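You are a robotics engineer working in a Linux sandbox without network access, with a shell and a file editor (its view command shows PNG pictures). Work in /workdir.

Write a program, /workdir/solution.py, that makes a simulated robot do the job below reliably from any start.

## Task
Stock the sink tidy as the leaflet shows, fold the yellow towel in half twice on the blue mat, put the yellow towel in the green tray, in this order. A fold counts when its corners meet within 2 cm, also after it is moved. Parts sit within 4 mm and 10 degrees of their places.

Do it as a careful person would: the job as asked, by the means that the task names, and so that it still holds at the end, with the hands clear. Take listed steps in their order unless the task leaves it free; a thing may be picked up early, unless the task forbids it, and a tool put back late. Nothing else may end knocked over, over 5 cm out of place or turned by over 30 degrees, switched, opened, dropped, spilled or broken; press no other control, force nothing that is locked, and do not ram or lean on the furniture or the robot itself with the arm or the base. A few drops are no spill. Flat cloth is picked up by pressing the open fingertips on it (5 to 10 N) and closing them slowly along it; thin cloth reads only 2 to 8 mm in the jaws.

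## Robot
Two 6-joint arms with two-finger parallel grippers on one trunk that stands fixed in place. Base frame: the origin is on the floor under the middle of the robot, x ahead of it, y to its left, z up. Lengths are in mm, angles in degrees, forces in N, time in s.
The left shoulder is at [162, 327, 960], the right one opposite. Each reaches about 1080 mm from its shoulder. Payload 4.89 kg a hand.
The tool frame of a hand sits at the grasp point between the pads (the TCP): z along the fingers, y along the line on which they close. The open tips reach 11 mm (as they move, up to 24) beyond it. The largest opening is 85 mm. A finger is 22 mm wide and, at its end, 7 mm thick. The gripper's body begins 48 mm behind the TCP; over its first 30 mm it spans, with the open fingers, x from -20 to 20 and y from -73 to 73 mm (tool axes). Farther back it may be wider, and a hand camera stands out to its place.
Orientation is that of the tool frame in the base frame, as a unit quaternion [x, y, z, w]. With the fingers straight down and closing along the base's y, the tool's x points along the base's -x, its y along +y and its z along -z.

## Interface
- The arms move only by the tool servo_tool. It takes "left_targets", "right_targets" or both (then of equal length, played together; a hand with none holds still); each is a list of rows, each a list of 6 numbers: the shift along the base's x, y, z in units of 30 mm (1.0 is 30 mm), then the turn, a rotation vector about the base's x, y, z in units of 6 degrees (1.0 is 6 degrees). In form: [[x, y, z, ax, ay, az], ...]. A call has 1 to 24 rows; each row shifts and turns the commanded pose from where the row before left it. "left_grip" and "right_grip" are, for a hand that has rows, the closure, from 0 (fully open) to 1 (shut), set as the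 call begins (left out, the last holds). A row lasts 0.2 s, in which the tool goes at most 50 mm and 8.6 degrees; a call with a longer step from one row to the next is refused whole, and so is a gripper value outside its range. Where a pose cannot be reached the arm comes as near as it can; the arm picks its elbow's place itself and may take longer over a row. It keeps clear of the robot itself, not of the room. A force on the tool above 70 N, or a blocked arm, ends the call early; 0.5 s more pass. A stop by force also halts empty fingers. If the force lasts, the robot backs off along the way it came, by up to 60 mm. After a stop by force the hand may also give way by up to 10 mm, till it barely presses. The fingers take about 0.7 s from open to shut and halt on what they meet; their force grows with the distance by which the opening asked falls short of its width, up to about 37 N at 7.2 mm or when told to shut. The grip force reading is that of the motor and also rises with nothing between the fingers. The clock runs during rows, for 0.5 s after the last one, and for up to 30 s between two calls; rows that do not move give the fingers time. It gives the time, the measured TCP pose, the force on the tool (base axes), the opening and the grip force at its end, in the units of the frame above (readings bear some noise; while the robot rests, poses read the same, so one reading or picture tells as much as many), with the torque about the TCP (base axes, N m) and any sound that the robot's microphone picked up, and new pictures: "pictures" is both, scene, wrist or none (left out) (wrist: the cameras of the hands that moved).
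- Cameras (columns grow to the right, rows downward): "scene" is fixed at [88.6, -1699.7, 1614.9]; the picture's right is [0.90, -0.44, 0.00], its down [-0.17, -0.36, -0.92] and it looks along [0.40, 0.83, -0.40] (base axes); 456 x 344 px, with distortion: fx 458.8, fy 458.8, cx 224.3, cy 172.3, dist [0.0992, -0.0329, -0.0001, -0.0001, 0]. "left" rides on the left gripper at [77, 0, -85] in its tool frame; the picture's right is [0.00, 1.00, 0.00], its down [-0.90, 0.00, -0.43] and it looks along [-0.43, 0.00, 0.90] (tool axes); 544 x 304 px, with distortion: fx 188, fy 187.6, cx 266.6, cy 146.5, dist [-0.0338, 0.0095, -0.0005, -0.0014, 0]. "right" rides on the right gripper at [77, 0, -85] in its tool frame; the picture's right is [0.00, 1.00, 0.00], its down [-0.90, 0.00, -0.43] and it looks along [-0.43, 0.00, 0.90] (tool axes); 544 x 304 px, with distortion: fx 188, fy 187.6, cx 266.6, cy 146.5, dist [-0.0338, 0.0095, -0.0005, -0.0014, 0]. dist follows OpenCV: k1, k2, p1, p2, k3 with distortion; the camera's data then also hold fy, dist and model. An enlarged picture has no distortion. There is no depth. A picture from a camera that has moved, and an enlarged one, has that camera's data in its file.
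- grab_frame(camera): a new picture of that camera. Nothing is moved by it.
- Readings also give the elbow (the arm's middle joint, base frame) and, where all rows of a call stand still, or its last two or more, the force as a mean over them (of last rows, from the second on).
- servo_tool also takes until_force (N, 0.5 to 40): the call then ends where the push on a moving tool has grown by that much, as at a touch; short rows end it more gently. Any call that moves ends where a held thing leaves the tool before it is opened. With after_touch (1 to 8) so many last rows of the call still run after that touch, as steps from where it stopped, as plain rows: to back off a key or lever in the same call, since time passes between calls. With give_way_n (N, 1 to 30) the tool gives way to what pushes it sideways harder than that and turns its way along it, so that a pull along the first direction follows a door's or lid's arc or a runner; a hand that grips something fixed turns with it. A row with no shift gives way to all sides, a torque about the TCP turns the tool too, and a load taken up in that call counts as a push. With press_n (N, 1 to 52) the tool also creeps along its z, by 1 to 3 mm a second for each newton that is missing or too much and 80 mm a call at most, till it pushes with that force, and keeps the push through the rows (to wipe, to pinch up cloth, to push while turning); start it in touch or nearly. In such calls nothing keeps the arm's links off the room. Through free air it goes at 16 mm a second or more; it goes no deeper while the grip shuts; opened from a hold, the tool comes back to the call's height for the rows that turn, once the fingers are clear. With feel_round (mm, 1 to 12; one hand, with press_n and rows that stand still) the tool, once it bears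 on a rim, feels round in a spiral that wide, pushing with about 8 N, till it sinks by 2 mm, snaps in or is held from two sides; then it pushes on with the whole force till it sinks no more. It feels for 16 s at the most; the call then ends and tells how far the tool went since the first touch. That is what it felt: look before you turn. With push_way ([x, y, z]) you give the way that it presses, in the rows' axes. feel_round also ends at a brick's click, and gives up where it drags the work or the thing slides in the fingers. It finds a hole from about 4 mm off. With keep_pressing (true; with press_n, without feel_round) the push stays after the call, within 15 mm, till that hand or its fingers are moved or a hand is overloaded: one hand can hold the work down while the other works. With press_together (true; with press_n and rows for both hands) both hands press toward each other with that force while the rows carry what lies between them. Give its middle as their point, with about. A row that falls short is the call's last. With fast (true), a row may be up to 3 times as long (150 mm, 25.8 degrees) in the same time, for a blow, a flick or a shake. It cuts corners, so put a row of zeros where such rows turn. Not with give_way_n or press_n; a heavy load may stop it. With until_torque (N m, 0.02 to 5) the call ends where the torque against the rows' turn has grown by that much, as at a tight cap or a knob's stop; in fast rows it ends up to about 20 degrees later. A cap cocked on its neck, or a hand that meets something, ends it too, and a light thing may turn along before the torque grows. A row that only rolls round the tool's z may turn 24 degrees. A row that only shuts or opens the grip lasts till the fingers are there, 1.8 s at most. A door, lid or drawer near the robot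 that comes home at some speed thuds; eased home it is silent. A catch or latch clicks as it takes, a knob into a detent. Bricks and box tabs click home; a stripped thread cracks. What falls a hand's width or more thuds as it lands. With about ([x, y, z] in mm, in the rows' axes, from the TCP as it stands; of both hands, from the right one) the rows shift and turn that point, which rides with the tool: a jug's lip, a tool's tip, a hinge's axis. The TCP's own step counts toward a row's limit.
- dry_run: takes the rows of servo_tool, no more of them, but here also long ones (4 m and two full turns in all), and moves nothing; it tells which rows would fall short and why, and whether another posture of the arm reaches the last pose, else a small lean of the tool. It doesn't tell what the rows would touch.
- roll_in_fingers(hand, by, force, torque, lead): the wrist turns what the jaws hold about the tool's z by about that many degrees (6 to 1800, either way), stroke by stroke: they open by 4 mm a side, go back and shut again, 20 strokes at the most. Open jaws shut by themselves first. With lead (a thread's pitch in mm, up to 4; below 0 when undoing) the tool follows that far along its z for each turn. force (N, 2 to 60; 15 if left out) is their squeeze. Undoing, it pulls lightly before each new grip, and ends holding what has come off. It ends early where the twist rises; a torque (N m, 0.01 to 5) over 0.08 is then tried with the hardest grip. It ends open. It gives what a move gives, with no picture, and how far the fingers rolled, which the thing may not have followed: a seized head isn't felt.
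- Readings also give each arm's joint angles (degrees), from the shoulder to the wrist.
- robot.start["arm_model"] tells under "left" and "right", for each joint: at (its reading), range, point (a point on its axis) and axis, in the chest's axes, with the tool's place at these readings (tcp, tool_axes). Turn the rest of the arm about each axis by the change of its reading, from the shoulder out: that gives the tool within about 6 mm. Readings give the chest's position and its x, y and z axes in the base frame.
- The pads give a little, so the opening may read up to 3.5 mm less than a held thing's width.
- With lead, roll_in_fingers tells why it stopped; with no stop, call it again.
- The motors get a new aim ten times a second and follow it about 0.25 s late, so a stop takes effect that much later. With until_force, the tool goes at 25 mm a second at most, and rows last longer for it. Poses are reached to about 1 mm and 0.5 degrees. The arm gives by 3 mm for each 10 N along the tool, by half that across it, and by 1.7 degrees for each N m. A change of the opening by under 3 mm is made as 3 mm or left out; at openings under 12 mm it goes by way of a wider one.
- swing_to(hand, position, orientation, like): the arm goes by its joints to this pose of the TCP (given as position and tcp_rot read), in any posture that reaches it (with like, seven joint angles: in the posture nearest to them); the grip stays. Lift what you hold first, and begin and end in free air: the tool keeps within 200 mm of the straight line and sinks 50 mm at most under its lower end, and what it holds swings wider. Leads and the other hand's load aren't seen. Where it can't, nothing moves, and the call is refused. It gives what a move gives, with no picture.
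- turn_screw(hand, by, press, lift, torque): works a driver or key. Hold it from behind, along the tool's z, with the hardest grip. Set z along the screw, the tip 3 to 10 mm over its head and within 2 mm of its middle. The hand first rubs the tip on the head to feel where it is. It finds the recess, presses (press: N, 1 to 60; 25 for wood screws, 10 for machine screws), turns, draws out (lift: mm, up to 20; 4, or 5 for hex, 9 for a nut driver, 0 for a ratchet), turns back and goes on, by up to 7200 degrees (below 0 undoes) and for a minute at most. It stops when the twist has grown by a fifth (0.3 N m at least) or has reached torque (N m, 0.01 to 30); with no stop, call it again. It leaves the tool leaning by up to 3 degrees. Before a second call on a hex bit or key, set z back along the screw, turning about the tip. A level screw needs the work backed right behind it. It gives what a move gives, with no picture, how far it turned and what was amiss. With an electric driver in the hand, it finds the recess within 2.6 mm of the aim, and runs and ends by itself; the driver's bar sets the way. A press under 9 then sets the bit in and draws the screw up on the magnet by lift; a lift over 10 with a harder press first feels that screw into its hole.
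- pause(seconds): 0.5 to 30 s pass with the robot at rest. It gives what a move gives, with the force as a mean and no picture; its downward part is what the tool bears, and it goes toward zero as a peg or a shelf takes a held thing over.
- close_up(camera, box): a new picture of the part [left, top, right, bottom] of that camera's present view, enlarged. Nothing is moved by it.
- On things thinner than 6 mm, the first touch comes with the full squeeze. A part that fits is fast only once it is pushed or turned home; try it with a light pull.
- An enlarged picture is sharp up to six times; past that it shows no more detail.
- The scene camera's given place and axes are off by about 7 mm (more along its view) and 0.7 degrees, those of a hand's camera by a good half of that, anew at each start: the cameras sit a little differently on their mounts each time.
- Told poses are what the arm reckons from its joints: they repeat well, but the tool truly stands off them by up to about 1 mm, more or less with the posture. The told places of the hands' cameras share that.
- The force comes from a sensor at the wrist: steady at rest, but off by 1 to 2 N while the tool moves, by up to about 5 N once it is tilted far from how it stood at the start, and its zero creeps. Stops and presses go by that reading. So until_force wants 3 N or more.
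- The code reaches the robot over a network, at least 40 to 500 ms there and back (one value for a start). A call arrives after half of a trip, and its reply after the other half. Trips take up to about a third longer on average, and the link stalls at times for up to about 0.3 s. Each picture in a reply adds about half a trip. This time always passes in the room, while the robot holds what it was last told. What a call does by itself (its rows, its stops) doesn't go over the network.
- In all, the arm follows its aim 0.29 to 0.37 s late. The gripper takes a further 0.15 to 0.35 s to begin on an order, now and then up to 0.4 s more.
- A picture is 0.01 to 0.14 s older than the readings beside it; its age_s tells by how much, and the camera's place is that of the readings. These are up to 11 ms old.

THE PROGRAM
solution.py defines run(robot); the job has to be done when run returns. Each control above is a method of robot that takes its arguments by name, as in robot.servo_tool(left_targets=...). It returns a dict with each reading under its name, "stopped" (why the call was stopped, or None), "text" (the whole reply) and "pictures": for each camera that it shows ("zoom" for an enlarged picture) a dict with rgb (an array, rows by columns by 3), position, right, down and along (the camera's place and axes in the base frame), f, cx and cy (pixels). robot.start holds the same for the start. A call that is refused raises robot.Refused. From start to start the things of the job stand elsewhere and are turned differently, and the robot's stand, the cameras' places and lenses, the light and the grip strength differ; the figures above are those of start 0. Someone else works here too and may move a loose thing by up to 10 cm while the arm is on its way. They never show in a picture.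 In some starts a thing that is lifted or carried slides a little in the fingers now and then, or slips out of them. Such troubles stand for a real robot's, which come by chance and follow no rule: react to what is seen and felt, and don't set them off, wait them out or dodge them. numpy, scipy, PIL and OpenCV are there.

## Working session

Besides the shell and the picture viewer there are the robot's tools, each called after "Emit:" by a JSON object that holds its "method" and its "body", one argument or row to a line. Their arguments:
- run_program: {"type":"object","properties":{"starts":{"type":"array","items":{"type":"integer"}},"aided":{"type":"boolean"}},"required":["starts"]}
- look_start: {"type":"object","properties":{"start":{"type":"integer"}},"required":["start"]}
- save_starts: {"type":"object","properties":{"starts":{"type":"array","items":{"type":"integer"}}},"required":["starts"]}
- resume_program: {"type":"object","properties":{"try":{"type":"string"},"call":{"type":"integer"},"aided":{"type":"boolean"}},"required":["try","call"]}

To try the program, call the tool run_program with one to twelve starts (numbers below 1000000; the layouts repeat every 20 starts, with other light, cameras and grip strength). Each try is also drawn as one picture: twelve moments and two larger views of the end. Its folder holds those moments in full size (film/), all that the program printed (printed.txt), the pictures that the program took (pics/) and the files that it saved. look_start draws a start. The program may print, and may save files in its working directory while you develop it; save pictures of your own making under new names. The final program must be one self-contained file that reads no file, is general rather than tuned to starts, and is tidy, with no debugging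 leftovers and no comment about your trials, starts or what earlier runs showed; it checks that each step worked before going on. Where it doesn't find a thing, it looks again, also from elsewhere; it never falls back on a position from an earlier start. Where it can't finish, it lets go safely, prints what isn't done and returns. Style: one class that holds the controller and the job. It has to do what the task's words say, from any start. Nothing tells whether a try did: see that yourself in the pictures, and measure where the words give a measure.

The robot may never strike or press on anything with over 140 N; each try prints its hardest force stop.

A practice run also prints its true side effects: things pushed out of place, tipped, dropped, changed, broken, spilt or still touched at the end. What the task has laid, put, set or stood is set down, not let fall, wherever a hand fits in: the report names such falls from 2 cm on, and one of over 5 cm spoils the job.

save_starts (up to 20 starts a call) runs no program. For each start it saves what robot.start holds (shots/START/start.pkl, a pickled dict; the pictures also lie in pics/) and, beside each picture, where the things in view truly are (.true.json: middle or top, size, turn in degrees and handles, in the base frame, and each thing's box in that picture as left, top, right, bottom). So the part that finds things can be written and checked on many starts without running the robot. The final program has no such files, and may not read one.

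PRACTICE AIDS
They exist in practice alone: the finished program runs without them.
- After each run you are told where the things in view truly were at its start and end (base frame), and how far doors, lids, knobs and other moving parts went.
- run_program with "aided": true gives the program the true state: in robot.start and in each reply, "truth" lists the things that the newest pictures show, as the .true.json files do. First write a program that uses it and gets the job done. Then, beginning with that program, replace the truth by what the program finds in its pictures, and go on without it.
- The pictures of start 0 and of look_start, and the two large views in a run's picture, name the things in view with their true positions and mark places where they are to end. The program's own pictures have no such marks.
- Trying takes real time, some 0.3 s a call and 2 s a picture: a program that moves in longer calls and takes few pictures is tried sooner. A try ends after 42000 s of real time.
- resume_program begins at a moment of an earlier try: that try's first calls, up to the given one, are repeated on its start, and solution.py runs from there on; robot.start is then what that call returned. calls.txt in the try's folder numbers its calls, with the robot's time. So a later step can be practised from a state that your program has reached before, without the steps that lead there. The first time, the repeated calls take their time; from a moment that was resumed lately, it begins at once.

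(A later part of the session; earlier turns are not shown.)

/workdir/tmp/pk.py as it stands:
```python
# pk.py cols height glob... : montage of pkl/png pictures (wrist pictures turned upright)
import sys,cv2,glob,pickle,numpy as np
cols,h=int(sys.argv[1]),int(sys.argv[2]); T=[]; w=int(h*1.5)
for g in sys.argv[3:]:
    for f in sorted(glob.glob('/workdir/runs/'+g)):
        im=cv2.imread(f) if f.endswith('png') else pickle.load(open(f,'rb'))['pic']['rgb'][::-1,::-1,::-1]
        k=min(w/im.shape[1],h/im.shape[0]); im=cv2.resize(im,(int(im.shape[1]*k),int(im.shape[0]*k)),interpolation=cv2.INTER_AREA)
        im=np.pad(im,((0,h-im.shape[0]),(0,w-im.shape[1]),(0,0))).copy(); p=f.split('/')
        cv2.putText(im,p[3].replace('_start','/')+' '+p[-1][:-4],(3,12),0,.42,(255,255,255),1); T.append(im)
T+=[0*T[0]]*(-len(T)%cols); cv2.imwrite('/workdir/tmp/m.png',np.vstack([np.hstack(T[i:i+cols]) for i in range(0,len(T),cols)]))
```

Emit:
{"method": "run_program", "body": {
  "starts": [380,381,383,385,386,387,388,389,391,393,395,398],
  "aided": true
}}

```text
start 380: the program ran to its end; ended at 409 s after 195 calls; force stops 0; side effects: none; picture: runs/066_start380/film.png
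truly, at the start (base frame, mm): white sink tidy middle [868.0, 111.0, 762.0], turned -85.0 degrees; small dish soap bottle middle [986.0, 213.0, 808.0], turned -85.0 degrees; wooden palm brush middle [908.0, 207.0, 775.0], turned 95.0 degrees; black sink stopper middle [835.0, 200.0, 760.0], turned 95.0 degrees; blue scouring block middle [773.0, 195.0, 765.0], turned -85.0 degrees; pink soap bar middle [718.0, 190.0, 764.0], turned -85.0 degrees; yellow towel middle [837.0, -177.0, 760.0], its own corners [[784.0, -105.0, 743.0], [948.0, -94.0, 742.0], [913.0, -183.0, 767.0], [742.0, -261.0, 741.0]], 25% lying open; linen tray top [835.0, -457.0, 744.0], turned -68.0 degrees; green tray middle [835.0, -457.0, 754.0], turned -68.0 degrees; small brown tray middle [862.0, 160.0, 746.0], turned -85.0 degrees
truly, at the end (base frame, mm): white sink tidy middle [868.0, 111.0, 762.0], turned -85.0 degrees; small dish soap bottle middle [976.0, 120.0, 815.0], turned -85.0 degrees; wooden palm brush middle [913.0, 114.0, 782.0], turned 95.0 degrees; black sink stopper middle [855.0, 109.0, 767.0], turned 95.0 degrees; blue scouring block middle [804.0, 105.0, 772.0], turned -85.0 degrees; pink soap bar middle [753.0, 100.0, 771.0], turned -85.0 degrees; yellow towel middle [835.0, -445.0, 748.0], its own corners [[764.0, -538.0, 754.0], [768.0, -544.0, 745.0], [768.0, -544.0, 747.0], [769.0, -543.0, 755.0]], 27% lying open; blue mat top [860.0, -165.0, 740.0], turned -90.0 degrees; linen tray top [835.0, -457.0, 744.0], turned -68.0 degrees; green tray middle [835.0, -457.0, 754.0], turned -68.0 degrees; white stem middle [840.0, -770.0, 773.0], turned 90.0 degrees; pizza box leaflet middle [1219.0, -370.0, 873.0], turned -90.0 degrees; new seal middle [760.0, -770.0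, 754.0], turned 90.0 degrees; steel spring middle [685.0, -745.0, 748.0], turned 90.0 degrees
truly, parts that move: brown pizza box lid flap turns from 90 (shut) to 0 (open) degrees: 0 at the start, 0 to 0 on the way, 0 at the end; brown pizza box left lid wing turns from 90 (shut) to 0 (open) degrees: 0 at the start, 0 to 0 on the way, 0 at the end; brown pizza box lid turns from 90 (shut) to 0 (open) degrees: 0 at the start, 0 to 0 on the way, 0 at the end; brown pizza box right lid wing turns from 90 (shut) to 0 (open) degrees: 0 at the start, 0 to 0 on the way, 0 at the end

start 381: the program ran to its end; ended at 348 s after 196 calls; force stops 0; side effects: none; picture: runs/066_start381/film.png
truly, at the start (base frame, mm): white sink tidy middle [856.0, 110.0, 762.0], turned -91.0 degrees; small dish soap bottle middle [985.0, 199.0, 808.0], turned -91.0 degrees; wooden palm brush middle [907.0, 201.0, 775.0], turned 89.0 degrees; black sink stopper middle [833.0, 202.0, 760.0], turned 89.0 degrees; blue scouring block middle [771.0, 203.0, 765.0], turned -91.0 degrees; pink soap bar middle [716.0, 204.0, 764.0], turned -91.0 degrees; yellow towel middle [837.0, -178.0, 760.0], its own corners [[784.0, -105.0, 743.0], [948.0, -95.0, 742.0], [913.0, -183.0, 767.0], [741.0, -262.0, 741.0]], 25% lying open; linen tray top [805.0, -458.0, 744.0], turned -75.0 degrees; small brown tray middle [856.0, 160.0, 746.0], turned -91.0 degrees; green tray middle [805.0, -458.0, 754.0], turned -75.0 degrees
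truly, at the end (base frame, mm): white sink tidy middle [856.0, 110.0, 762.0], turned -91.0 degrees; small dish soap bottle middle [965.0, 108.0, 815.0], turned -91.0 degrees; wooden palm brush middle [903.0, 109.0, 782.0], turned 88.0 degrees; black sink stopper middle [843.0, 110.0, 767.0], turned 89.0 degrees; blue scouring block middle [792.0, 111.0, 772.0], turned -92.0 degrees; pink soap bar middle [741.0, 112.0, 771.0], turned -91.0 degrees; yellow towel middle [804.0, -453.0, 747.0], its own corners [[719.0, -534.0, 754.0], [728.0, -544.0, 745.0], [727.0, -546.0, 747.0], [725.0, -540.0, 756.0]], 27% lying open; blue mat top [860.0, -165.0, 740.0], turned -90.0 degrees; linen tray top [805.0, -458.0, 744.0], turned -75.0 degrees; green tray middle [805.0, -458.0, 754.0], turned -75.0 degrees; white stem middle [840.0, -770.0, 773.0], turned 90.0 degrees; new seal middle [760.0, -770.0, 754.0], turned 90.0 degrees; steel spring middle [685.0, -745.0, 748.0], turned 90.0 degrees; brown seal middle [670.0, -805.0, 754.0], turned 90.0 degrees

start 383: the program ran to its end; ended at 553 s after 269 calls; force stops 0; side effects: none; picture: runs/066_start383/film.png
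truly, at the start (base frame, mm): white sink tidy middle [442.0, -69.0, 762.0], turned 0.0 degrees; small dish soap bottle middle [350.0, 58.0, 808.0], turned 0.0 degrees; wooden palm brush middle [350.0, -20.0, 775.0], turned -180.0 degrees; black sink stopper middle [350.0, -94.0, 760.0], turned -180.0 degrees; blue scouring block middle [350.0, -156.0, 765.0], turned 0.0 degrees; pink soap bar middle [351.0, -211.0, 764.0], turned 0.0 degrees; yellow towel middle [728.0, -13.0, 760.0], its own corners [[655.0, -66.0, 743.0], [645.0, 98.0, 742.0], [733.0, 63.0, 767.0], [812.0, -109.0, 741.0]], 25% lying open; blue mat top [715.0, 10.0, 740.0], turned 0.0 degrees; linen tray top [1021.0, 19.0, 744.0], turned 26.0 degrees; sink tidy leaflet middle [452.0, 335.0, 873.0], turned 8.0 degrees; small brown tray middle [392.0, -70.0, 746.0], turned 0.0 degrees
truly, at the end (base frame, mm): white sink tidy middle [443.0, -68.0, 762.0], turned -1.0 degrees; small dish soap bottle middle [443.0, 41.0, 815.0], turned 86.0 degrees; wooden palm brush middle [444.0, -21.0, 782.0], turned -179.0 degrees; black sink stopper middle [444.0, -81.0, 767.0], turned -180.0 degrees; blue scouring block middle [443.0, -132.0, 772.0], turned -1.0 degrees; pink soap bar middle [442.0, -184.0, 771.0], turned 0.0 degrees; yellow towel middle [1033.0, 21.0, 748.0], its own corners [[1119.0, -53.0, 753.0], [1126.0, -63.0, 745.0], [1123.0, -60.0, 747.0], [1124.0, -49.0, 753.0]], 27% lying open; blue mat top [715.0, 10.0, 740.0], turned 0.0 degrees; linen tray top [1021.0, 19.0, 744.0], turned 26.0 degrees; green tray middle [1021.0, 19.0, 754.0], turned 26.0 degrees; sink tidy leaflet middle [452.0, 335.0, 873.0], turned 8.0 degrees; pizza box leaflet middle [920.0, 369.0, 873.0], turned 0.0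 degrees
the bottle slipped out of the fingers
the bottle was not gripped
the bottle is no longer where it was
the block is no longer where it was

start 385: the program ran to its end; ended at 291 s after 165 calls; force stops 0; side effects: none; picture: runs/066_start385/film.png
truly, at the start (base frame, mm): white sink tidy middle [838.0, 20.0, 762.0], turned -87.0 degrees; small dish soap bottle middle [960.0, 118.0, 808.0], turned -87.0 degrees; wooden palm brush middle [882.0, 114.0, 775.0], turned 93.0 degrees; black sink stopper middle [808.0, 110.0, 760.0], turned 93.0 degrees; blue scouring block middle [747.0, 107.0, 765.0], turned -87.0 degrees; pink soap bar middle [692.0, 104.0, 764.0], turned -87.0 degrees; yellow towel middle [837.0, -277.0, 760.0], its own corners [[784.0, -205.0, 743.0], [948.0, -194.0, 742.0], [913.0, -283.0, 767.0], [742.0, -361.0, 741.0]], 25% lying open; blue mat top [860.0, -265.0, 740.0], turned -90.0 degrees; linen tray top [819.0, -536.0, 744.0], turned -114.0 degrees; green tray middle [819.0, -536.0, 754.0], turned -114.0 degrees
truly, at the end (base frame, mm): white sink tidy middle [838.0, 20.0, 762.0], turned -87.0 degrees; small dish soap bottle middle [948.0, 26.0, 815.0], turned -86.0 degrees; wooden palm brush middle [884.0, 23.0, 782.0], turned 94.0 degrees; black sink stopper middle [824.0, 19.0, 767.0], turned 93.0 degrees; blue scouring block middle [773.0, 17.0, 772.0], turned -88.0 degrees; pink soap bar middle [723.0, 15.0, 771.0], turned -86.0 degrees; yellow towel middle [696.0, -223.0, 742.0], its own corners [[577.0, -92.0, 735.0], [623.0, -383.0, 744.0], [619.0, -386.0, 747.0], [579.0, -103.0, 738.0]], 51% lying open; blue mat top [860.0, -265.0, 740.0], turned -90.0 degrees; linen tray top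 [819.0, -536.0, 744.0], turned -114.0 degrees; small brown tray middle [835.0, 70.0, 746.0], turned -87.0 degrees
FAIL Trouble("the towel's corner was not gripped")

start 386: the program ran to its end; ended at 378 s after 212 calls; force stops 0; side effects: none; picture: runs/066_start386/film.png
truly, at the start (base frame, mm): white sink tidy middle [424.0, 12.0, 762.0], turned 9.0 degrees; small dish soap bottle middle [313.0, 123.0, 808.0], turned 9.0 degrees; wooden palm brush middle [325.0, 46.0, 775.0], turned -171.0 degrees; black sink stopper middle [337.0, -27.0, 760.0], turned -171.0 degrees; blue scouring block middle [347.0, -88.0, 765.0], turned 9.0 degrees; pink soap bar middle [355.0, -142.0, 764.0], turned 9.0 degrees; yellow towel middle [728.0, -13.0, 760.0], its own corners [[655.0, -66.0, 743.0], [645.0, 98.0, 742.0], [733.0, 63.0, 767.0], [812.0, -109.0, 741.0]], 25% lying open; blue mat top [715.0, 10.0, 740.0], turned 0.0 degrees; linen tray top [966.0, -46.0, 744.0], turned -3.0 degrees; sink tidy leaflet middle [457.0, 329.0, 873.0], turned -5.0 degrees; small brown tray middle [375.0, 3.0, 746.0], turned 9.0 degrees
truly, at the end (base frame, mm): white sink tidy middle [428.0, 13.0, 762.0], turned 8.0 degrees; small dish soap bottle middle [413.0, 121.0, 815.0], turned 8.0 degrees; wooden palm brush middle [422.0, 59.0, 782.0], turned -136.0 degrees; black sink stopper middle [431.0, 0.0, 767.0], turned -170.0 degrees; blue scouring block middle [438.0, -51.0, 772.0], turned 8.0 degrees; pink soap bar middle [443.0, -101.0, 771.0], turned 8.0 degrees; yellow towel middle [991.0, -77.0, 748.0], its own corners [[1027.0, -188.0, 752.0], [1034.0, -194.0, 745.0], [1034.0, -190.0, 747.0], [1034.0, -182.0, 753.0]], 27% lying open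; blue mat top [715.0, 10.0, 740.0], turned 0.0 degrees; linen tray top [990.0, -89.0, 744.0], turned -5.0 degrees; green tray middle [990.0, -89.0, 754.0], turned -5.0 degrees; sink tidy leaflet middle [457.0, 329.0, 873.0], turned -5.0 degrees
the brush slipped out of the fingers

start 387: the program ran to its end; ended at 354 s after 190 calls; force stops 0; side effects: none; picture: runs/066_start387/film.png
truly, at the start (base frame, mm): white sink tidy middle [795.0, 109.0, 762.0], turned -93.0 degrees; small dish soap bottle middle [927.0, 194.0, 808.0], turned -93.0 degrees; wooden palm brush middle [849.0, 198.0, 775.0], turned 87.0 degrees; black sink stopper middle [775.0, 202.0, 760.0], turned 87.0 degrees; blue scouring block middle [713.0, 206.0, 765.0], turned -93.0 degrees; pink soap bar middle [658.0, 208.0, 764.0], turned -93.0 degrees; yellow towel middle [837.0, -178.0, 760.0], its own corners [[784.0, -105.0, 743.0], [948.0, -95.0, 742.0], [913.0, -183.0, 767.0], [741.0, -262.0, 741.0]], 25% lying open; linen tray top [922.0, -435.0, 744.0], turned -69.0 degrees; small brown tray middle [797.0, 159.0, 746.0], turned -93.0 degrees
truly, at the end (base frame, mm): white sink tidy middle [795.0, 109.0, 762.0], turned -93.0 degrees; small dish soap bottle middle [905.0, 103.0, 815.0], turned -92.0 degrees; wooden palm brush middle [842.0, 106.0, 782.0], turned 87.0 degrees; black sink stopper middle [783.0, 109.0, 767.0], turned 87.0 degrees; blue scouring block middle [730.0, 112.0, 772.0], turned -93.0 degrees; pink soap bar middle [680.0, 115.0, 771.0], turned -93.0 degrees; yellow towel middle [918.0, -428.0, 747.0], its own corners [[845.0, -520.0, 752.0], [851.0, -526.0, 745.0], [851.0, -528.0, 747.0], [851.0, -526.0, 754.0]], 27%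 lying open; blue mat top [860.0, -165.0, 740.0], turned -90.0 degrees; linen tray top [922.0, -435.0, 744.0], turned -69.0 degrees; green tray middle [922.0, -435.0, 754.0], turned -69.0 degrees; pizza box leaflet middle [1219.0, -370.0, 873.0], turned -90.0 degrees; white stem middle [840.0, -770.0, 773.0], turned 90.0 degrees
truly, parts that move: brown pizza box lid flap turns from 90 (shut) to 0 (open) degrees: 0 at the start, 0 to 0 on the way, 0 at the end; brown pizza box lid turns from 90 (shut) to 0 (open) degrees: 0 at the start, 0 to 0 on the way, 0 at the end

start 388: the program ran to its end; ended at 495 s after 240 calls; force stops 0; side effects: none; picture: runs/066_start388/film.png
truly, at the start (base frame, mm): white sink tidy middle [788.0, 99.0, 762.0], turned -90.0 degrees; small dish soap bottle middle [915.0, 190.0, 808.0], turned -90.0 degrees; wooden palm brush middle [837.0, 190.0, 775.0], turned 90.0 degrees; black sink stopper middle [763.0, 191.0, 760.0], turned 90.0 degrees; blue scouring block middle [701.0, 191.0, 765.0], turned -90.0 degrees; pink soap bar middle [646.0, 191.0, 764.0], turned -90.0 degrees; yellow towel middle [837.0, -178.0, 760.0], its own corners [[784.0, -105.0, 743.0], [948.0, -95.0, 742.0], [913.0, -183.0, 767.0], [741.0, -262.0, 741.0]], 25% lying open; linen tray top [801.0, -553.0, 744.0], turned -67.0 degrees; small brown tray middle [787.0, 149.0, 746.0], turned -90.0 degrees
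truly, at the end (base frame, mm): white sink tidy middle [788.0, 98.0, 762.0], turned -90.0 degrees; small dish soap bottle middle [896.0, 97.0, 815.0], turned -54.0 degrees; wooden palm brush middle [833.0, 98.0, 782.0], turned 90.0 degrees; black sink stopper middle [775.0, 98.0, 767.0], turned 89.0 degrees; blue scouring block middle [723.0, 98.0, 772.0], turned -90.0 degrees; pink soap bar middle [672.0, 100.0, 771.0], turned -90.0 degrees; yellow towel middle [801.0, -543.0, 748.0], its own corners [[743.0, -641.0, 760.0], [743.0, -645.0, 745.0], [743.0, -647.0, 747.0], [747.0, -642.0, 758.0]], 27% lying open; blue mat top [860.0, -165.0, 740.0], turned -90.0 degrees; linen tray top [801.0, -553.0, 744.0], turned -67.0 degrees; green tray middle [801.0, -553.0, 754.0], turned -67.0 degrees; white stem middle [840.0, -770.0, 773.0], turned 90.0 degrees; new seal middle [760.0, -770.0, 754.0], turned 90.0 degrees; steel spring middle [685.0, -745.0, 748.0], turned 90.0 degrees; spigot leaflet middle [1079.0, -850.0, 873.0], turned -90.0 degrees
the bottle slipped out of the fingers

start 389: the program ran to its end; ended at 362 s after 189 calls; force stops 0; side effects: none; picture: runs/066_start389/film.png
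truly, at the start (base frame, mm): white sink tidy middle [825.0, 176.0, 762.0], turned -85.0 degrees; small dish soap bottle middle [942.0, 280.0, 808.0], turned -85.0 degrees; wooden palm brush middle [865.0, 272.0, 775.0], turned 95.0 degrees; black sink stopper middle [791.0, 265.0, 760.0], turned 95.0 degrees; blue scouring block middle [729.0, 259.0, 765.0], turned -85.0 degrees; pink soap bar middle [674.0, 254.0, 764.0], turned -85.0 degrees; yellow towel middle [837.0, -128.0, 760.0], its own corners [[784.0, -55.0, 743.0], [948.0, -45.0, 742.0], [913.0, -133.0, 767.0], [741.0, -212.0, 741.0]], 25% lying open; linen tray top [814.0, -485.0, 744.0], turned -88.0 degrees; small brown tray middle [819.0, 226.0, 746.0], turned -85.0 degrees; green tray middle [814.0, -485.0, 754.0], turned -88.0 degrees
truly, at the end (base frame, mm): white sink tidy middle [825.0, 176.0, 762.0], turned -85.0 degrees; small dish soap bottle middle [933.0, 186.0, 815.0], turned -85.0 degrees; wooden palm brush middle [871.0, 180.0, 782.0], turned 95.0 degrees; black sink stopper middle [813.0, 175.0, 767.0], turned 96.0 degrees; blue scouring block middle [760.0, 171.0, 772.0], turned -85.0 degrees; pink soap bar middle [710.0, 164.0, 771.0], turned -85.0 degrees; yellow towel middle [704.0, -177.0, 748.0], its own corners [[630.0, -261.0, 750.0], [630.0, -261.0, 741.0], [629.0, -263.0, 743.0], [636.0, -261.0, 749.0]], 23% lying open; blue mat top [860.0, -115.0, 740.0], turned -90.0 degrees; linen tray top [814.0, -485.0, 744.0], turned -88.0 degrees; green tray middle [814.0, -485.0, 754.0], turned -88.0 degrees
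truly, parts that move: brown pizza box lid flap turns from 90 (shut) to 0 (open) degrees: 0 at the start, 0 to 0 on the way, 0 at the end; brown pizza box left lid wing turns from 90 (shut) to 0 (open) degrees: 0 at the start, 0 to 0 on the way, 0 at the end; brown pizza box lid turns from 90 (shut) to 0 (open) degrees: 0 at the start, 0 to 0 on the way, 0 at the end; brown pizza box right lid wing turns from 90 (shut) to 0 (open) degrees: 0 at the start, 0 to 0 on the way, 0 at the end
FAIL Trouble("the towel's corner was not gripped")

start 391: the program ran to its end; ended at 562 s after 296 calls; force stops 0; side effects: none; picture: runs/066_start391/film.png
truly, at the start (base frame, mm): white sink tidy middle [829.0, 105.0, 762.0], turned -84.0 degrees; small dish soap bottle middle [946.0, 209.0, 808.0], turned -84.0 degrees; wooden palm brush middle [868.0, 202.0, 775.0], turned 96.0 degrees; black sink stopper middle [795.0, 194.0, 760.0], turned 96.0 degrees; blue scouring block middle [733.0, 188.0, 765.0], turned -84.0 degrees; pink soap bar middle [678.0, 182.0, 764.0], turned -84.0 degrees; yellow towel middle [837.0, -177.0, 760.0], its own corners [[784.0, -105.0, 743.0], [948.0, -94.0, 742.0], [913.0, -183.0, 767.0], [742.0, -261.0, 741.0]], 25% lying open; linen tray top [792.0, -416.0, 744.0], turned -105.0 degrees; green tray middle [792.0, -416.0, 754.0], turned -105.0 degrees; small brown tray middle [823.0, 155.0, 746.0], turned -84.0 degrees
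truly, at the end (base frame, mm): white sink tidy middle [829.0, 105.0, 762.0], turned -84.0 degrees; small dish soap bottle middle [938.0, 115.0, 815.0], turned -84.0 degrees; wooden palm brush middle [875.0, 110.0, 782.0], turned 96.0 degrees; black sink stopper middle [816.0, 104.0, 767.0], turned 96.0 degrees; blue scouring block middle [765.0, 100.0, 772.0], turned -84.0 degrees; pink soap bar middle [713.0, 93.0, 771.0], turned -84.0 degrees; yellow towel middle [793.0, -417.0, 748.0], its own corners [[681.0, -454.0, 754.0], [692.0, -463.0, 745.0], [684.0, -464.0, 747.0], [680.0, -459.0, 754.0]], 27% lying open; blue mat top [860.0, -165.0, 740.0], turned -90.0 degrees; linen tray top [790.0, -423.0, 744.0], turned -103.0 degrees; green tray middle [790.0, -423.0, 754.0], turned -103.0 degrees
truly, parts that move: brown pizza box lid flap turns from 90 (shut) to 0 (open) degrees: 0 at the start, 0 to 0 on the way, 0 at the end

start 393: the program ran to its end; ended at 331 s after 198 calls; force stops 0; side effects: none; picture: runs/066_start393/film.png
truly, at the start (base frame, mm): white sink tidy middle [800.0, 115.0, 762.0], turned -92.0 degrees; small dish soap bottle middle [931.0, 202.0, 808.0], turned -92.0 degrees; wooden palm brush middle [853.0, 205.0, 775.0], turned 88.0 degrees; black sink stopper middle [779.0, 208.0, 760.0], turned 88.0 degrees; blue scouring block middle [717.0, 210.0, 765.0], turned -92.0 degrees; pink soap bar middle [662.0, 213.0, 764.0], turned -92.0 degrees; yellow towel middle [837.0, -177.0, 760.0], its own corners [[784.0, -105.0, 743.0], [948.0, -94.0, 742.0], [913.0, -183.0, 767.0], [742.0, -261.0, 741.0]], 25% lying open; linen tray top [802.0, -421.0, 744.0], turned -111.0 degrees; green tray middle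 [802.0, -421.0, 754.0], turned -111.0 degrees; small brown tray middle [801.0, 165.0, 746.0], turned -92.0 degrees
truly, at the end (base frame, mm): white sink tidy middle [801.0, 115.0, 762.0], turned -92.0 degrees; small dish soap bottle middle [910.0, 111.0, 815.0], turned -93.0 degrees; wooden palm brush middle [847.0, 113.0, 782.0], turned 88.0 degrees; black sink stopper middle [789.0, 116.0, 767.0], turned 88.0 degrees; blue scouring block middle [736.0, 119.0, 772.0], turned -92.0 degrees; pink soap bar middle [686.0, 120.0, 771.0], turned -92.0 degrees; yellow towel middle [809.0, -416.0, 748.0], its own corners [[693.0, -433.0, 753.0], [694.0, -449.0, 745.0], [693.0, -447.0, 747.0], [694.0, -441.0, 755.0]], 27% lying open; blue mat top [860.0, -165.0, 740.0], turned -90.0 degrees; linen tray top [802.0, -421.0, 744.0], turned -111.0 degrees; green tray middle [802.0, -421.0, 754.0], turned -111.0 degrees; steel spring middle [685.0, -745.0, 748.0], turned 90.0 degrees; new seal middle [760.0, -770.0, 754.0], turned 90.0 degrees

start 395: the program ran to its end; ended at 453 s after 200 calls; force stops 0; side effects: none; picture: runs/066_start395/film.png
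truly, at the start (base frame, mm): white sink tidy middle [804.0, 208.0, 762.0], turned -97.0 degrees; small dish soap bottle middle [941.0, 284.0, 808.0], turned -97.0 degrees; wooden palm brush middle [864.0, 294.0, 775.0], turned 83.0 degrees; black sink stopper middle [790.0, 303.0, 760.0], turned 83.0 degrees; blue scouring block middle [729.0, 310.0, 765.0], turned -97.0 degrees; pink soap bar middle [674.0, 317.0, 764.0], turned -97.0 degrees; yellow towel middle [837.0, -77.0, 760.0], its own corners [[784.0, -5.0, 743.0], [948.0, 5.0, 742.0], [917.0, -87.0, 762.0], [742.0, -161.0, 741.0]], 25% lying open; linen tray top [882.0, -304.0, 744.0], turned -114.0 degrees; small brown tray middle [809.0, 258.0, 746.0], turned -97.0 degrees
truly, at the end (base frame, mm): white sink tidy middle [805.0, 208.0, 762.0], turned -97.0 degrees; small dish soap bottle middle [913.0, 195.0, 815.0], turned -97.0 degrees; wooden palm brush middle [850.0, 203.0, 782.0], turned 83.0 degrees; black sink stopper middle [793.0, 209.0, 767.0], turned 83.0 degrees; blue scouring block middle [741.0, 215.0, 772.0], turned -97.0 degrees; pink soap bar middle [689.0, 221.0, 771.0], turned -98.0 degrees; yellow towel middle [691.0, -97.0, 747.0], its own corners [[633.0, -188.0, 752.0], [631.0, -185.0, 741.0], [630.0, -188.0, 743.0], [636.0, -190.0, 751.0]], 23% lying open; blue mat top [860.0, -65.0, 740.0], turned -90.0 degrees; linen tray top [882.0, -310.0, 744.0], turned -113.0 degrees; green tray middle [882.0, -310.0, 754.0], turned -113.0 degrees
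truly, parts that move: brown pizza box left lid wing turns from 90 (shut) to 0 (open) degrees: 0 at the start, 0 to 0 on the way, 0 at the end; brown pizza box lid flap turns from 90 (shut) to 0 (open) degrees: 0 at the start, 0 to 0 on the way, 0 at the end; brown pizza box lid turns from 90 (shut) to 0 (open) degrees: 0 at the start, 0 to 0 on the way, 0 at the end; brown pizza box right lid wing turns from 90 (shut) to 0 (open) degrees: 0 at the start, 0 to 0 on the way, 0 at the end
FAIL Trouble("the towel's corner was not gripped")

start 398: the program ran to its end; ended at 500 s after 282 calls; force stops 0; side effects: none; picture: runs/066_start398/film.png
truly, at the start (base frame, mm): white sink tidy middle [431.0, -6.0, 762.0], turned 3.0 degrees; small dish soap bottle middle [332.0, 116.0, 808.0], turned 3.0 degrees; wooden palm brush middle [336.0, 38.0, 775.0], turned -177.0 degrees; black sink stopper middle [340.0, -36.0, 760.0], turned -177.0 degrees; blue scouring block middle [343.0, -97.0, 765.0], turned 3.0 degrees; pink soap bar middle [346.0, -152.0, 764.0], turned 3.0 degrees; yellow towel middle [728.0, -13.0, 760.0], its own corners [[655.0, -66.0, 743.0], [645.0, 98.0, 742.0], [733.0, 63.0, 767.0], [812.0, -109.0, 741.0]], 25% lying open; blue mat top [715.0, 10.0, 740.0], turned 0.0 degrees; linen tray top [1025.0, 1.0, 744.0], turned -13.0 degrees; sink tidy leaflet middle [453.0, 357.0, 873.0], turned -3.0 degrees; small brown tray middle [381.0, -9.0, 746.0], turned 3.0 degrees
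truly, at the end (base frame, mm): white sink tidy middle [435.0, -3.0, 762.0], turned 2.0 degrees; small dish soap bottle middle [431.0, 107.0, 815.0], turned 3.0 degrees; wooden palm brush middle [433.0, 43.0, 782.0], turned -97.0 degrees; black sink stopper middle [437.0, -16.0, 767.0], turned -176.0 degrees; blue scouring block middle [438.0, -67.0, 772.0], turned 2.0 degrees; pink soap bar middle [439.0, -119.0, 771.0], turned 3.0 degrees; yellow towel middle [1033.0, 11.0, 748.0], its own corners [[1043.0, -107.0, 753.0], [1052.0, -107.0, 745.0], [1055.0, -108.0, 747.0], [1050.0, -108.0, 755.0]], 27% lying open; blue mat top [715.0, 10.0, 740.0], turned 0.0 degrees; linen tray top [1025.0, 1.0, 744.0], turned -13.0 degrees; green tray middle [1025.0, 1.0, 754.0], turned -13.0 degrees; sink tidy leaflet middle [453.0, 357.0, 873.0], turned -3.0 degrees; pizza box leaflet middle [920.0, 368.0, 873.0], turned 0.0 degrees
the brush slipped out of the fingers
the soap is no longer where it was
```

```bash
cd /workdir
python3 tmp/car.py 066 | grep -v held; for s in 385 389 395; do echo == $s; grep -E 'BRINK|QUAD|SHOT|SHEET|mv scoop|mv shove|   !' runs/066_start$s/log.txt | tail -13 | cut -c1-200; done
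```

```text
== 066_start380
   quad c1 [12, -149, 0] [215, 150] c2,c3,c0 [[-2, -4, 2], [1, -8, 10], [2, -6, 11]] spread 13
   quad c1 [-41, -127, -8] [213, 151] c2,c3,c0 [[-2, -5, 1], [-2, -8, 11], [-2, -7, 12]] spread 14
      shot  [(0, [15, 1, -30]), (1, [11, -1, -20]), (2, [12, -1, -25]), (3, [10, 0, -30])] 4.3 [5, -108, 28]
   quad c1 [147, -381, 4] [216, 153] c2,c3,c0 [[0, 0, 2], [1, 1, 10], [-2, 7, 9]] spread 12
== 066_start381
   quad c1 [16, -143, 0] [213, 155] c2,c3,c0 [[-5, -1, 2], [-3, -6, 10], [-5, -3, 10]] spread 12
   quad c1 [-39, -123, -12] [207, 155] c2,c3,c0 [[-5, -1, -2], [-8, -4, 6], [-9, -2, 6]] spread 11
      shot  [(0, [17, 2, -35]), (1, [8, -1, -26]), (2, [8, 0, -33]), (3, [10, 1, -36])] 4.3 [4, -98, 29]
   quad c1 [111, -391, 4] [215, 156] c2,c3,c0 [[-1, -2, 2], [-2, 5, 11], [-6, 12, 9]] spread 16
== 066_start383
   quad c1 [0, -144, 0] [212, 146] c2,c3,c0 [[-2, -5, 2], [9, -12, 8], [6, -12, 10]] spread 17
   quad c1 [-43, -128, -5] [211, 149] c2,c3,c0 [[-3, -4, 2], [7, -12, 10], [4, -12, 11]] spread 17
      shot  [(0, [-17, 2, -21]), (1, [-8, -1, -20]), (2, [-9, -1, -19]), (3, [-19, 0, -18])] 4.4 [5, -109, 29]
   quad c1 [167, -416, 4] [216, 151] c2,c3,c0 [[4, 2, 2], [14, -2, 8], [11, 4, 8]] spread 16
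== 066_start386
   quad c1 [7, -143, 0] [210, 151] c2,c3,c0 [[-3, -3, 2], [17, 0, 13], [6, -2, 14]] spread 23
   quad c1 [-39, -129, -5] [205, 150] c2,c3,c0 [[-3, -3, 1], [14, 0, 17], [2, 0, 17]] spread 24
      shot  [(0, [-7, 2, -25]), (1, [-10, -1, -23]), (2, [-13, -1, -21]), (3, [-16, 1, -15])] 4.4 [5, -97, 29]
   quad c1 [37, -333, 4] [221, 157] c2,c3,c0 [[4, 1, 2], [12, 3, 8], [4, 8, 7]] spread 14
== 066_start387
   quad c1 [14, -150, 0] [215, 151] c2,c3,c0 [[-3, -3, 2], [-1, -4, 9], [-4, -2, 10]] spread 11
   quad c1 [-41, -129, -10] [211, 150] c2,c3,c0 [[-3, -3, 1], [-5, -3, 9], [-8, -2, 8]] spread 11
      shot  [(0, [17, 1, -35]), (1, [9, -1, -27]), (2, [10, -1, -33]), (3, [10, 0, -36])] 3.8 [5, -104, 28]
   quad c1 [229, -366, 4] [213, 153] c2,c3,c0 [[-1, -2, 2], [0, 0, 9], [-4, 8, 7]] spread 11
== 066_start388
   quad c1 [10, -140, 0] [212, 150] c2,c3,c0 [[-2, -3, 2], [3, -9, 11], [2, -9, 13]] spread 16
   quad c1 [-39, -125, -8] [211, 154] c2,c3,c0 [[-1, -2, 1], [0, -8, 13], [-1, -8, 14]] spread 16
      shot  [(0, [10, 1, -10]), (1, [7, -2, -17]), (2, [7, -1, -26]), (3, [6, 1, -14])] 4.1 [5, -104, 29]
   quad c1 [124, -480, 4] [217, 159] c2,c3,c0 [[-1, -2, 2], [5, 1, 13], [2, 4, 15]] spread 16
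== 066_start389
   quad c1 [12, -148, 0] [213, 152] c2,c3,c0 [[-1, -2, 2], [5, -1, 9], [0, 0, 9]] spread 10
   quad c1 [11, -148, 0] [199, 149] c2,c3,c0 [[-1, -2, 2], [6, 0, 8], [0, 0, 9]] spread 10
      shot  [] 0.0 [7, -89, 29]
== 066_start391
   quad c1 [26, -162, 4] [210, 151] c2,c3,c0 [[0, -2, 9], [-3, 4, 14], [-2, 2, 16]] spread 16
   quad c1 [-32, -147, -2] [198, 150] c2,c3,c0 [[-1, -5, 3], [-4, 0, 7], [-4, 1, 9]] spread 10
   quad c1 [-38, -145, -11] [192, 150] c2,c3,c0 [[-2, -5, 3], [-6, 0, 6], [-6, 1, 8]] spread 10
      shot  [(0, [13, 2, -35]), (1, [4, -1, -13]), (2, [7, 0, -26]), (3, [11, 0, -35])] 4.1 [-2, -110, 29]
   quad c1 [71, -323, 4] [214, 154] c2,c3,c0 [[-7, -3, 2], [-13, 1, 9], [-13, 6, 9]] spread 17
== 066_start393
   quad c1 [12, -146, 0] [213, 150] c2,c3,c0 [[-4, 2, 2], [-5, 0, 9], [-6, 3, 9]] spread 12
   quad c1 [-35, -132, -8] [201, 152] c2,c3,c0 [[-3, 1, -1], [-8, 1, 4], [-9, 4, 4]] spread 10
      shot  [(0, [17, 1, -32]), (1, [-1, -2, -27]), (2, [4, -1, -31]), (3, [10, 1, -33])] 4.6 [6, -93, 28]
   quad c1 [74, -316, 4] [218, 156] c2,c3,c0 [[-2, 1, 2], [-3, 7, 10], [-7, 14, 8]] spread 18
== 066_start395
   quad c1 [13, -152, 0] [211, 151] c2,c3,c0 [[-2, -4, 2], [5, -7, 11], [2, -6, 11]] spread 14
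   quad c1 [11, -152, 0] [199, 150] c2,c3,c0 [[-2, -3, 2], [4, -6, 10], [1, -3, 11]] spread 12
   quad c1 [11, -152, 0] [198, 150] c2,c3,c0 [[-2, -3, 2], [4, -6, 10], [1, -3, 11]] spread 12
      shot  [] 0.0 [2, -102, 29]
== 066_start398
   quad c1 [9, -145, 0] [212, 151] c2,c3,c0 [[-2, -5, 2], [1, -2, 9], [-1, -3, 11]] spread 11
   quad c1 [-39, -127, -5] [212, 149] c2,c3,c0 [[-1, -5, 1], [-1, -1, 8], [-4, -2, 10]] spread 11
      shot  [(0, [-7, 1, -35]), (1, [-7, -3, -26]), (2, [-16, -1, -28]), (3, [-12, 0, -33])] 4.6 [6, -102, 29]
   quad c1 [122, -347, 4] [215, 151] c2,c3,c0 [[1, -3, 2], [-2, 1, 10], [-4, 8, 8]] spread 13
== 385
   ! 193.7 stopped in row 13 (left hand): the force on the tool changed by as muc []
SHEET find_quad [[78, 139, 0], [83, -142, 14], [260, -161, 0], [246, 128, 12]] 0.53 d12,d03 179 169 spread 351 t 211.2 call 125
QUAD flatten [[254, 130, 8], [254, -161, 4], [39, 142, 12], [26, -145, 27]]
SHEET find_quad [[-43, 147, -5], [5, -145, 3], [1, -147, 6], [-39, 132, -1]] 0.52 d12,d03 5 16 spread 297 t 265.1 call 152
QUAD jut_out [[156, 180, 2], [204, -114, 1], [-30, 148, 22], [0, -148, 2]]
  mv shove 269.3 {'r': [817, -205, 742, 90, 0, 0]} [('r', [57, 137])] ap 441 err [0.7] gap [27.5, 0.0] 
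  mv shove 271.7 {'r': [781, -205, 742, 90, 0, 0]} [('r', [57, 140])] ap 440 err [2.5] gap [27.5, 0.0] 
  mv shove 273.4 {'r': [791, -205, 812, 90, 0, 0]} [('r', [54, 157])] ap 437 err [2.5] gap [27.5, 0.0] 
SHEET find_quad [[-43, 147, -5], [5, -145, 3], [1, -148, 6], [-39, 132, -1]] 0.51 d12,d03 6 16 spread 298 t 275.5 call 158
QUAD jut_out [[156, 180, 1], [205, -112, 1], [-28, 149, 18], [0, -148, 2]]
  mv scoop 285.7 {'l': [589, -133, 729, 9, 8, -51]} [('l', [-13, 296])] ap 379 err [0.7] gap [55.6, 85.2] 
  mv scoop 288.1 {'l': [582, -133, 766, 9, 8, -51]} [('l', [-14, 295])] ap 373 err [1.1] gap [55.6, 85.2] 
SHOT scoop [[-43, 146, -6], [5, -145, 3], [1, -148, 6], [-41, 135, -3]] [('l', 3, [-2, 41, -6])] 0.0 [-38, 105, 25] t 290.3 call 164
== 389
  mv scoop 286.5 {'l': [591, -1, 729, 11, 10, -51]} [('l', [-13, 376])] ap 431 err [1.0] gap [55.9, 85.2] 
  mv scoop 288.6 {'l': [591, -1, 766, 11, 10, -51]} [('l', [-13, 376])] ap 429 err [0.6] gap [55.9, 85.2] 
SHOT scoop [[-36, 131, 39], [7, -144, 4], [11, -146, 13], [-34, 126, 37]] [('l', 0, [2, 1, -24]), ('l', 3, [2, -1, -19])] 2.7 [-29, 113, 25] t 291.1 call 157
SHEET find_quad [[12, -148, 9], [12, -148, 0], [11, -150, 2], [17, -148, 9]] 0.27 d12,d03 3 5 spread 10 t 335.4 call 177
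QUAD jut_out [[183, 46, 5], [214, -103, 4], [-25, 1, 3], [8, -148, 4]]
  mv shove 339.8 {'r': [844, -184, 742, 111, 0, 0]} [('r', [57, 103])] ap 440 err [0.5] gap [27.5, 0.0] 
  mv shove 343.1 {'r': [780, -209, 742, 111, 0, 0]} [('r', [57, 107])] ap 440 err [1.7] gap [27.5, 0.0] 
  mv shove 344.8 {'r': [790, -205, 812, 111, 0, 0]} [('r', [55, 158])] ap 437 err [1.9] gap [27.5, 0.0] 
SHEET find_quad [[11, -148, 9], [11, -148, 0], [10, -150, 2], [17, -148, 8]] 0.23 d12,d03 3 6 spread 10 t 346.9 call 183
QUAD jut_out [[174, 32, 13], [177, -117, 8], [-23, 3, 5], [6, -146, 5]]
  mv scoop 355.6 {'r': [613, -200, 721, -55, 42, 30]} [('r', [-22, 378])] ap 461 err [0.3] gap [27.5, 72.1] 
  mv scoop 358.3 {'r': [626, -203, 770, -55, 42, 30]} [('r', [-22, 378])] ap 459 err [0.7] gap [27.5, 72.1] 
SHOT scoop [[11, -148, 9], [11, -148, 0], [10, -150, 2], [17, -148, 8]] [] 0.0 [7, -89, 29] t 360.6 call 188
== 395
  mv shove 415.2 {'r': [845, -122, 742, 92, 0, 0]} [('r', [37, 84])] ap 427 err [0.7] gap [27.7, 0.0] 
  mv shove 418.6 {'r': [782, -124, 742, 92, 0, 0]} [('r', [27, 86])] ap 423 err [2.9] gap [27.7, 0.0] 
  mv shove 420.6 {'r': [792, -123, 812, 92, 0, 0]} [('r', [28, 128])] ap 422 err [2.7] gap [27.7, 0.0] 
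SHEET find_quad [[13, -155, 11], [11, -152, 0], [10, -155, 2], [16, -157, 10]] 0.24 d12,d03 4 4 spread 12 t 423.1 call 188
QUAD jut_out [[150, 36, 14], [171, -113, 8], [-43, -11, 5], [6, -161, 6]]
  mv shove 428.5 {'r': [800, -105, 742, 107, 0, 0]} [('r', [42, 119])] ap 420 err [0.2] gap [27.7, 0.0] 
  mv shove 431.2 {'r': [777, -112, 742, 107, 0, 0]} [('r', [42, 122])] ap 420 err [3.1] gap [27.7, 0.0] 
  mv shove 433.3 {'r': [787, -109, 812, 107, 0, 0]} [('r', [43, 128])] ap 418 err [2.7] gap [27.7, 0.0] 
SHEET find_quad [[13, -155, 11], [11, -152, 0], [10, -155, 2], [16, -157, 10]] 0.23 d12,d03 4 4 spread 12 t 435.7 call 194
QUAD jut_out [[150, 33, 13], [167, -116, 8], [-43, -11, 5], [5, -161, 6]]
  mv scoop 445.1 {'r': [612, -136, 721, -47, 38, 35]} [('r', [-22, 379])] ap 452 err [1.1] gap [27.7, 72.3] 
  mv scoop 448.2 {'r': [623, -136, 770, -47, 38, 35]} [('r', [-23, 379])] ap 450 err [0.8] gap [27.7, 72.3] 
SHOT scoop [[13, -155, 11], [11, -152, 0], [10, -155, 2], [16, -157, 10]] [] 0.0 [2, -102, 29] t 451.0 call 199
```

```bash
cd /workdir && grep -H BRINK runs/066*/log.txt | cut -c10-100; python3 tmp/pk.py 3 300 '066_start385/*scoop.png' '066_start389/*scoop.png' '066_start395/*scoop.png' '066_start380/*scoop.png' '066_start385/*find_brink*' '066_start389/*find_brink*' '066_start395/*find_brink*'
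```

```text
start380/log.txt:BRINK [623.9, -124.1] [620.9, -124.1] 0.0 0.33
start381/log.txt:BRINK [620.0, -114.0] [617.7, -114.0] -0.1 0.22
start383/log.txt:BRINK [674.0, -228.0] [674.0, -230.0] 89.9 0.47
start385/log.txt:BRINK [620.0, -208.0] [619.2, -208.0] -0.3 0.33
start386/log.txt:BRINK [674.0, -228.0] [674.0, -230.6] 90.0 0.19
start387/log.txt:BRINK [624.0, -116.0] [619.7, -116.0] 0.4 0.18
start388/log.txt:BRINK [620.0, -132.0] [619.4, -132.0] -0.1 0.3
start389/log.txt:BRINK [624.2, -77.2] [619.8, -77.3] -0.4 0.36
start391/log.txt:BRINK [620.0, -116.0] [620.6, -116.0] 0.0 0.32
start393/log.txt:BRINK [624.0, -100.0] [619.8, -100.0] -0.0 0.38
start395/log.txt:BRINK [620.0, 15.0] [621.2, 15.0] -0.3 0.35
start398/log.txt:BRINK [669.0, -228.0] [669.0, -228.8] 90.0 0.41
```

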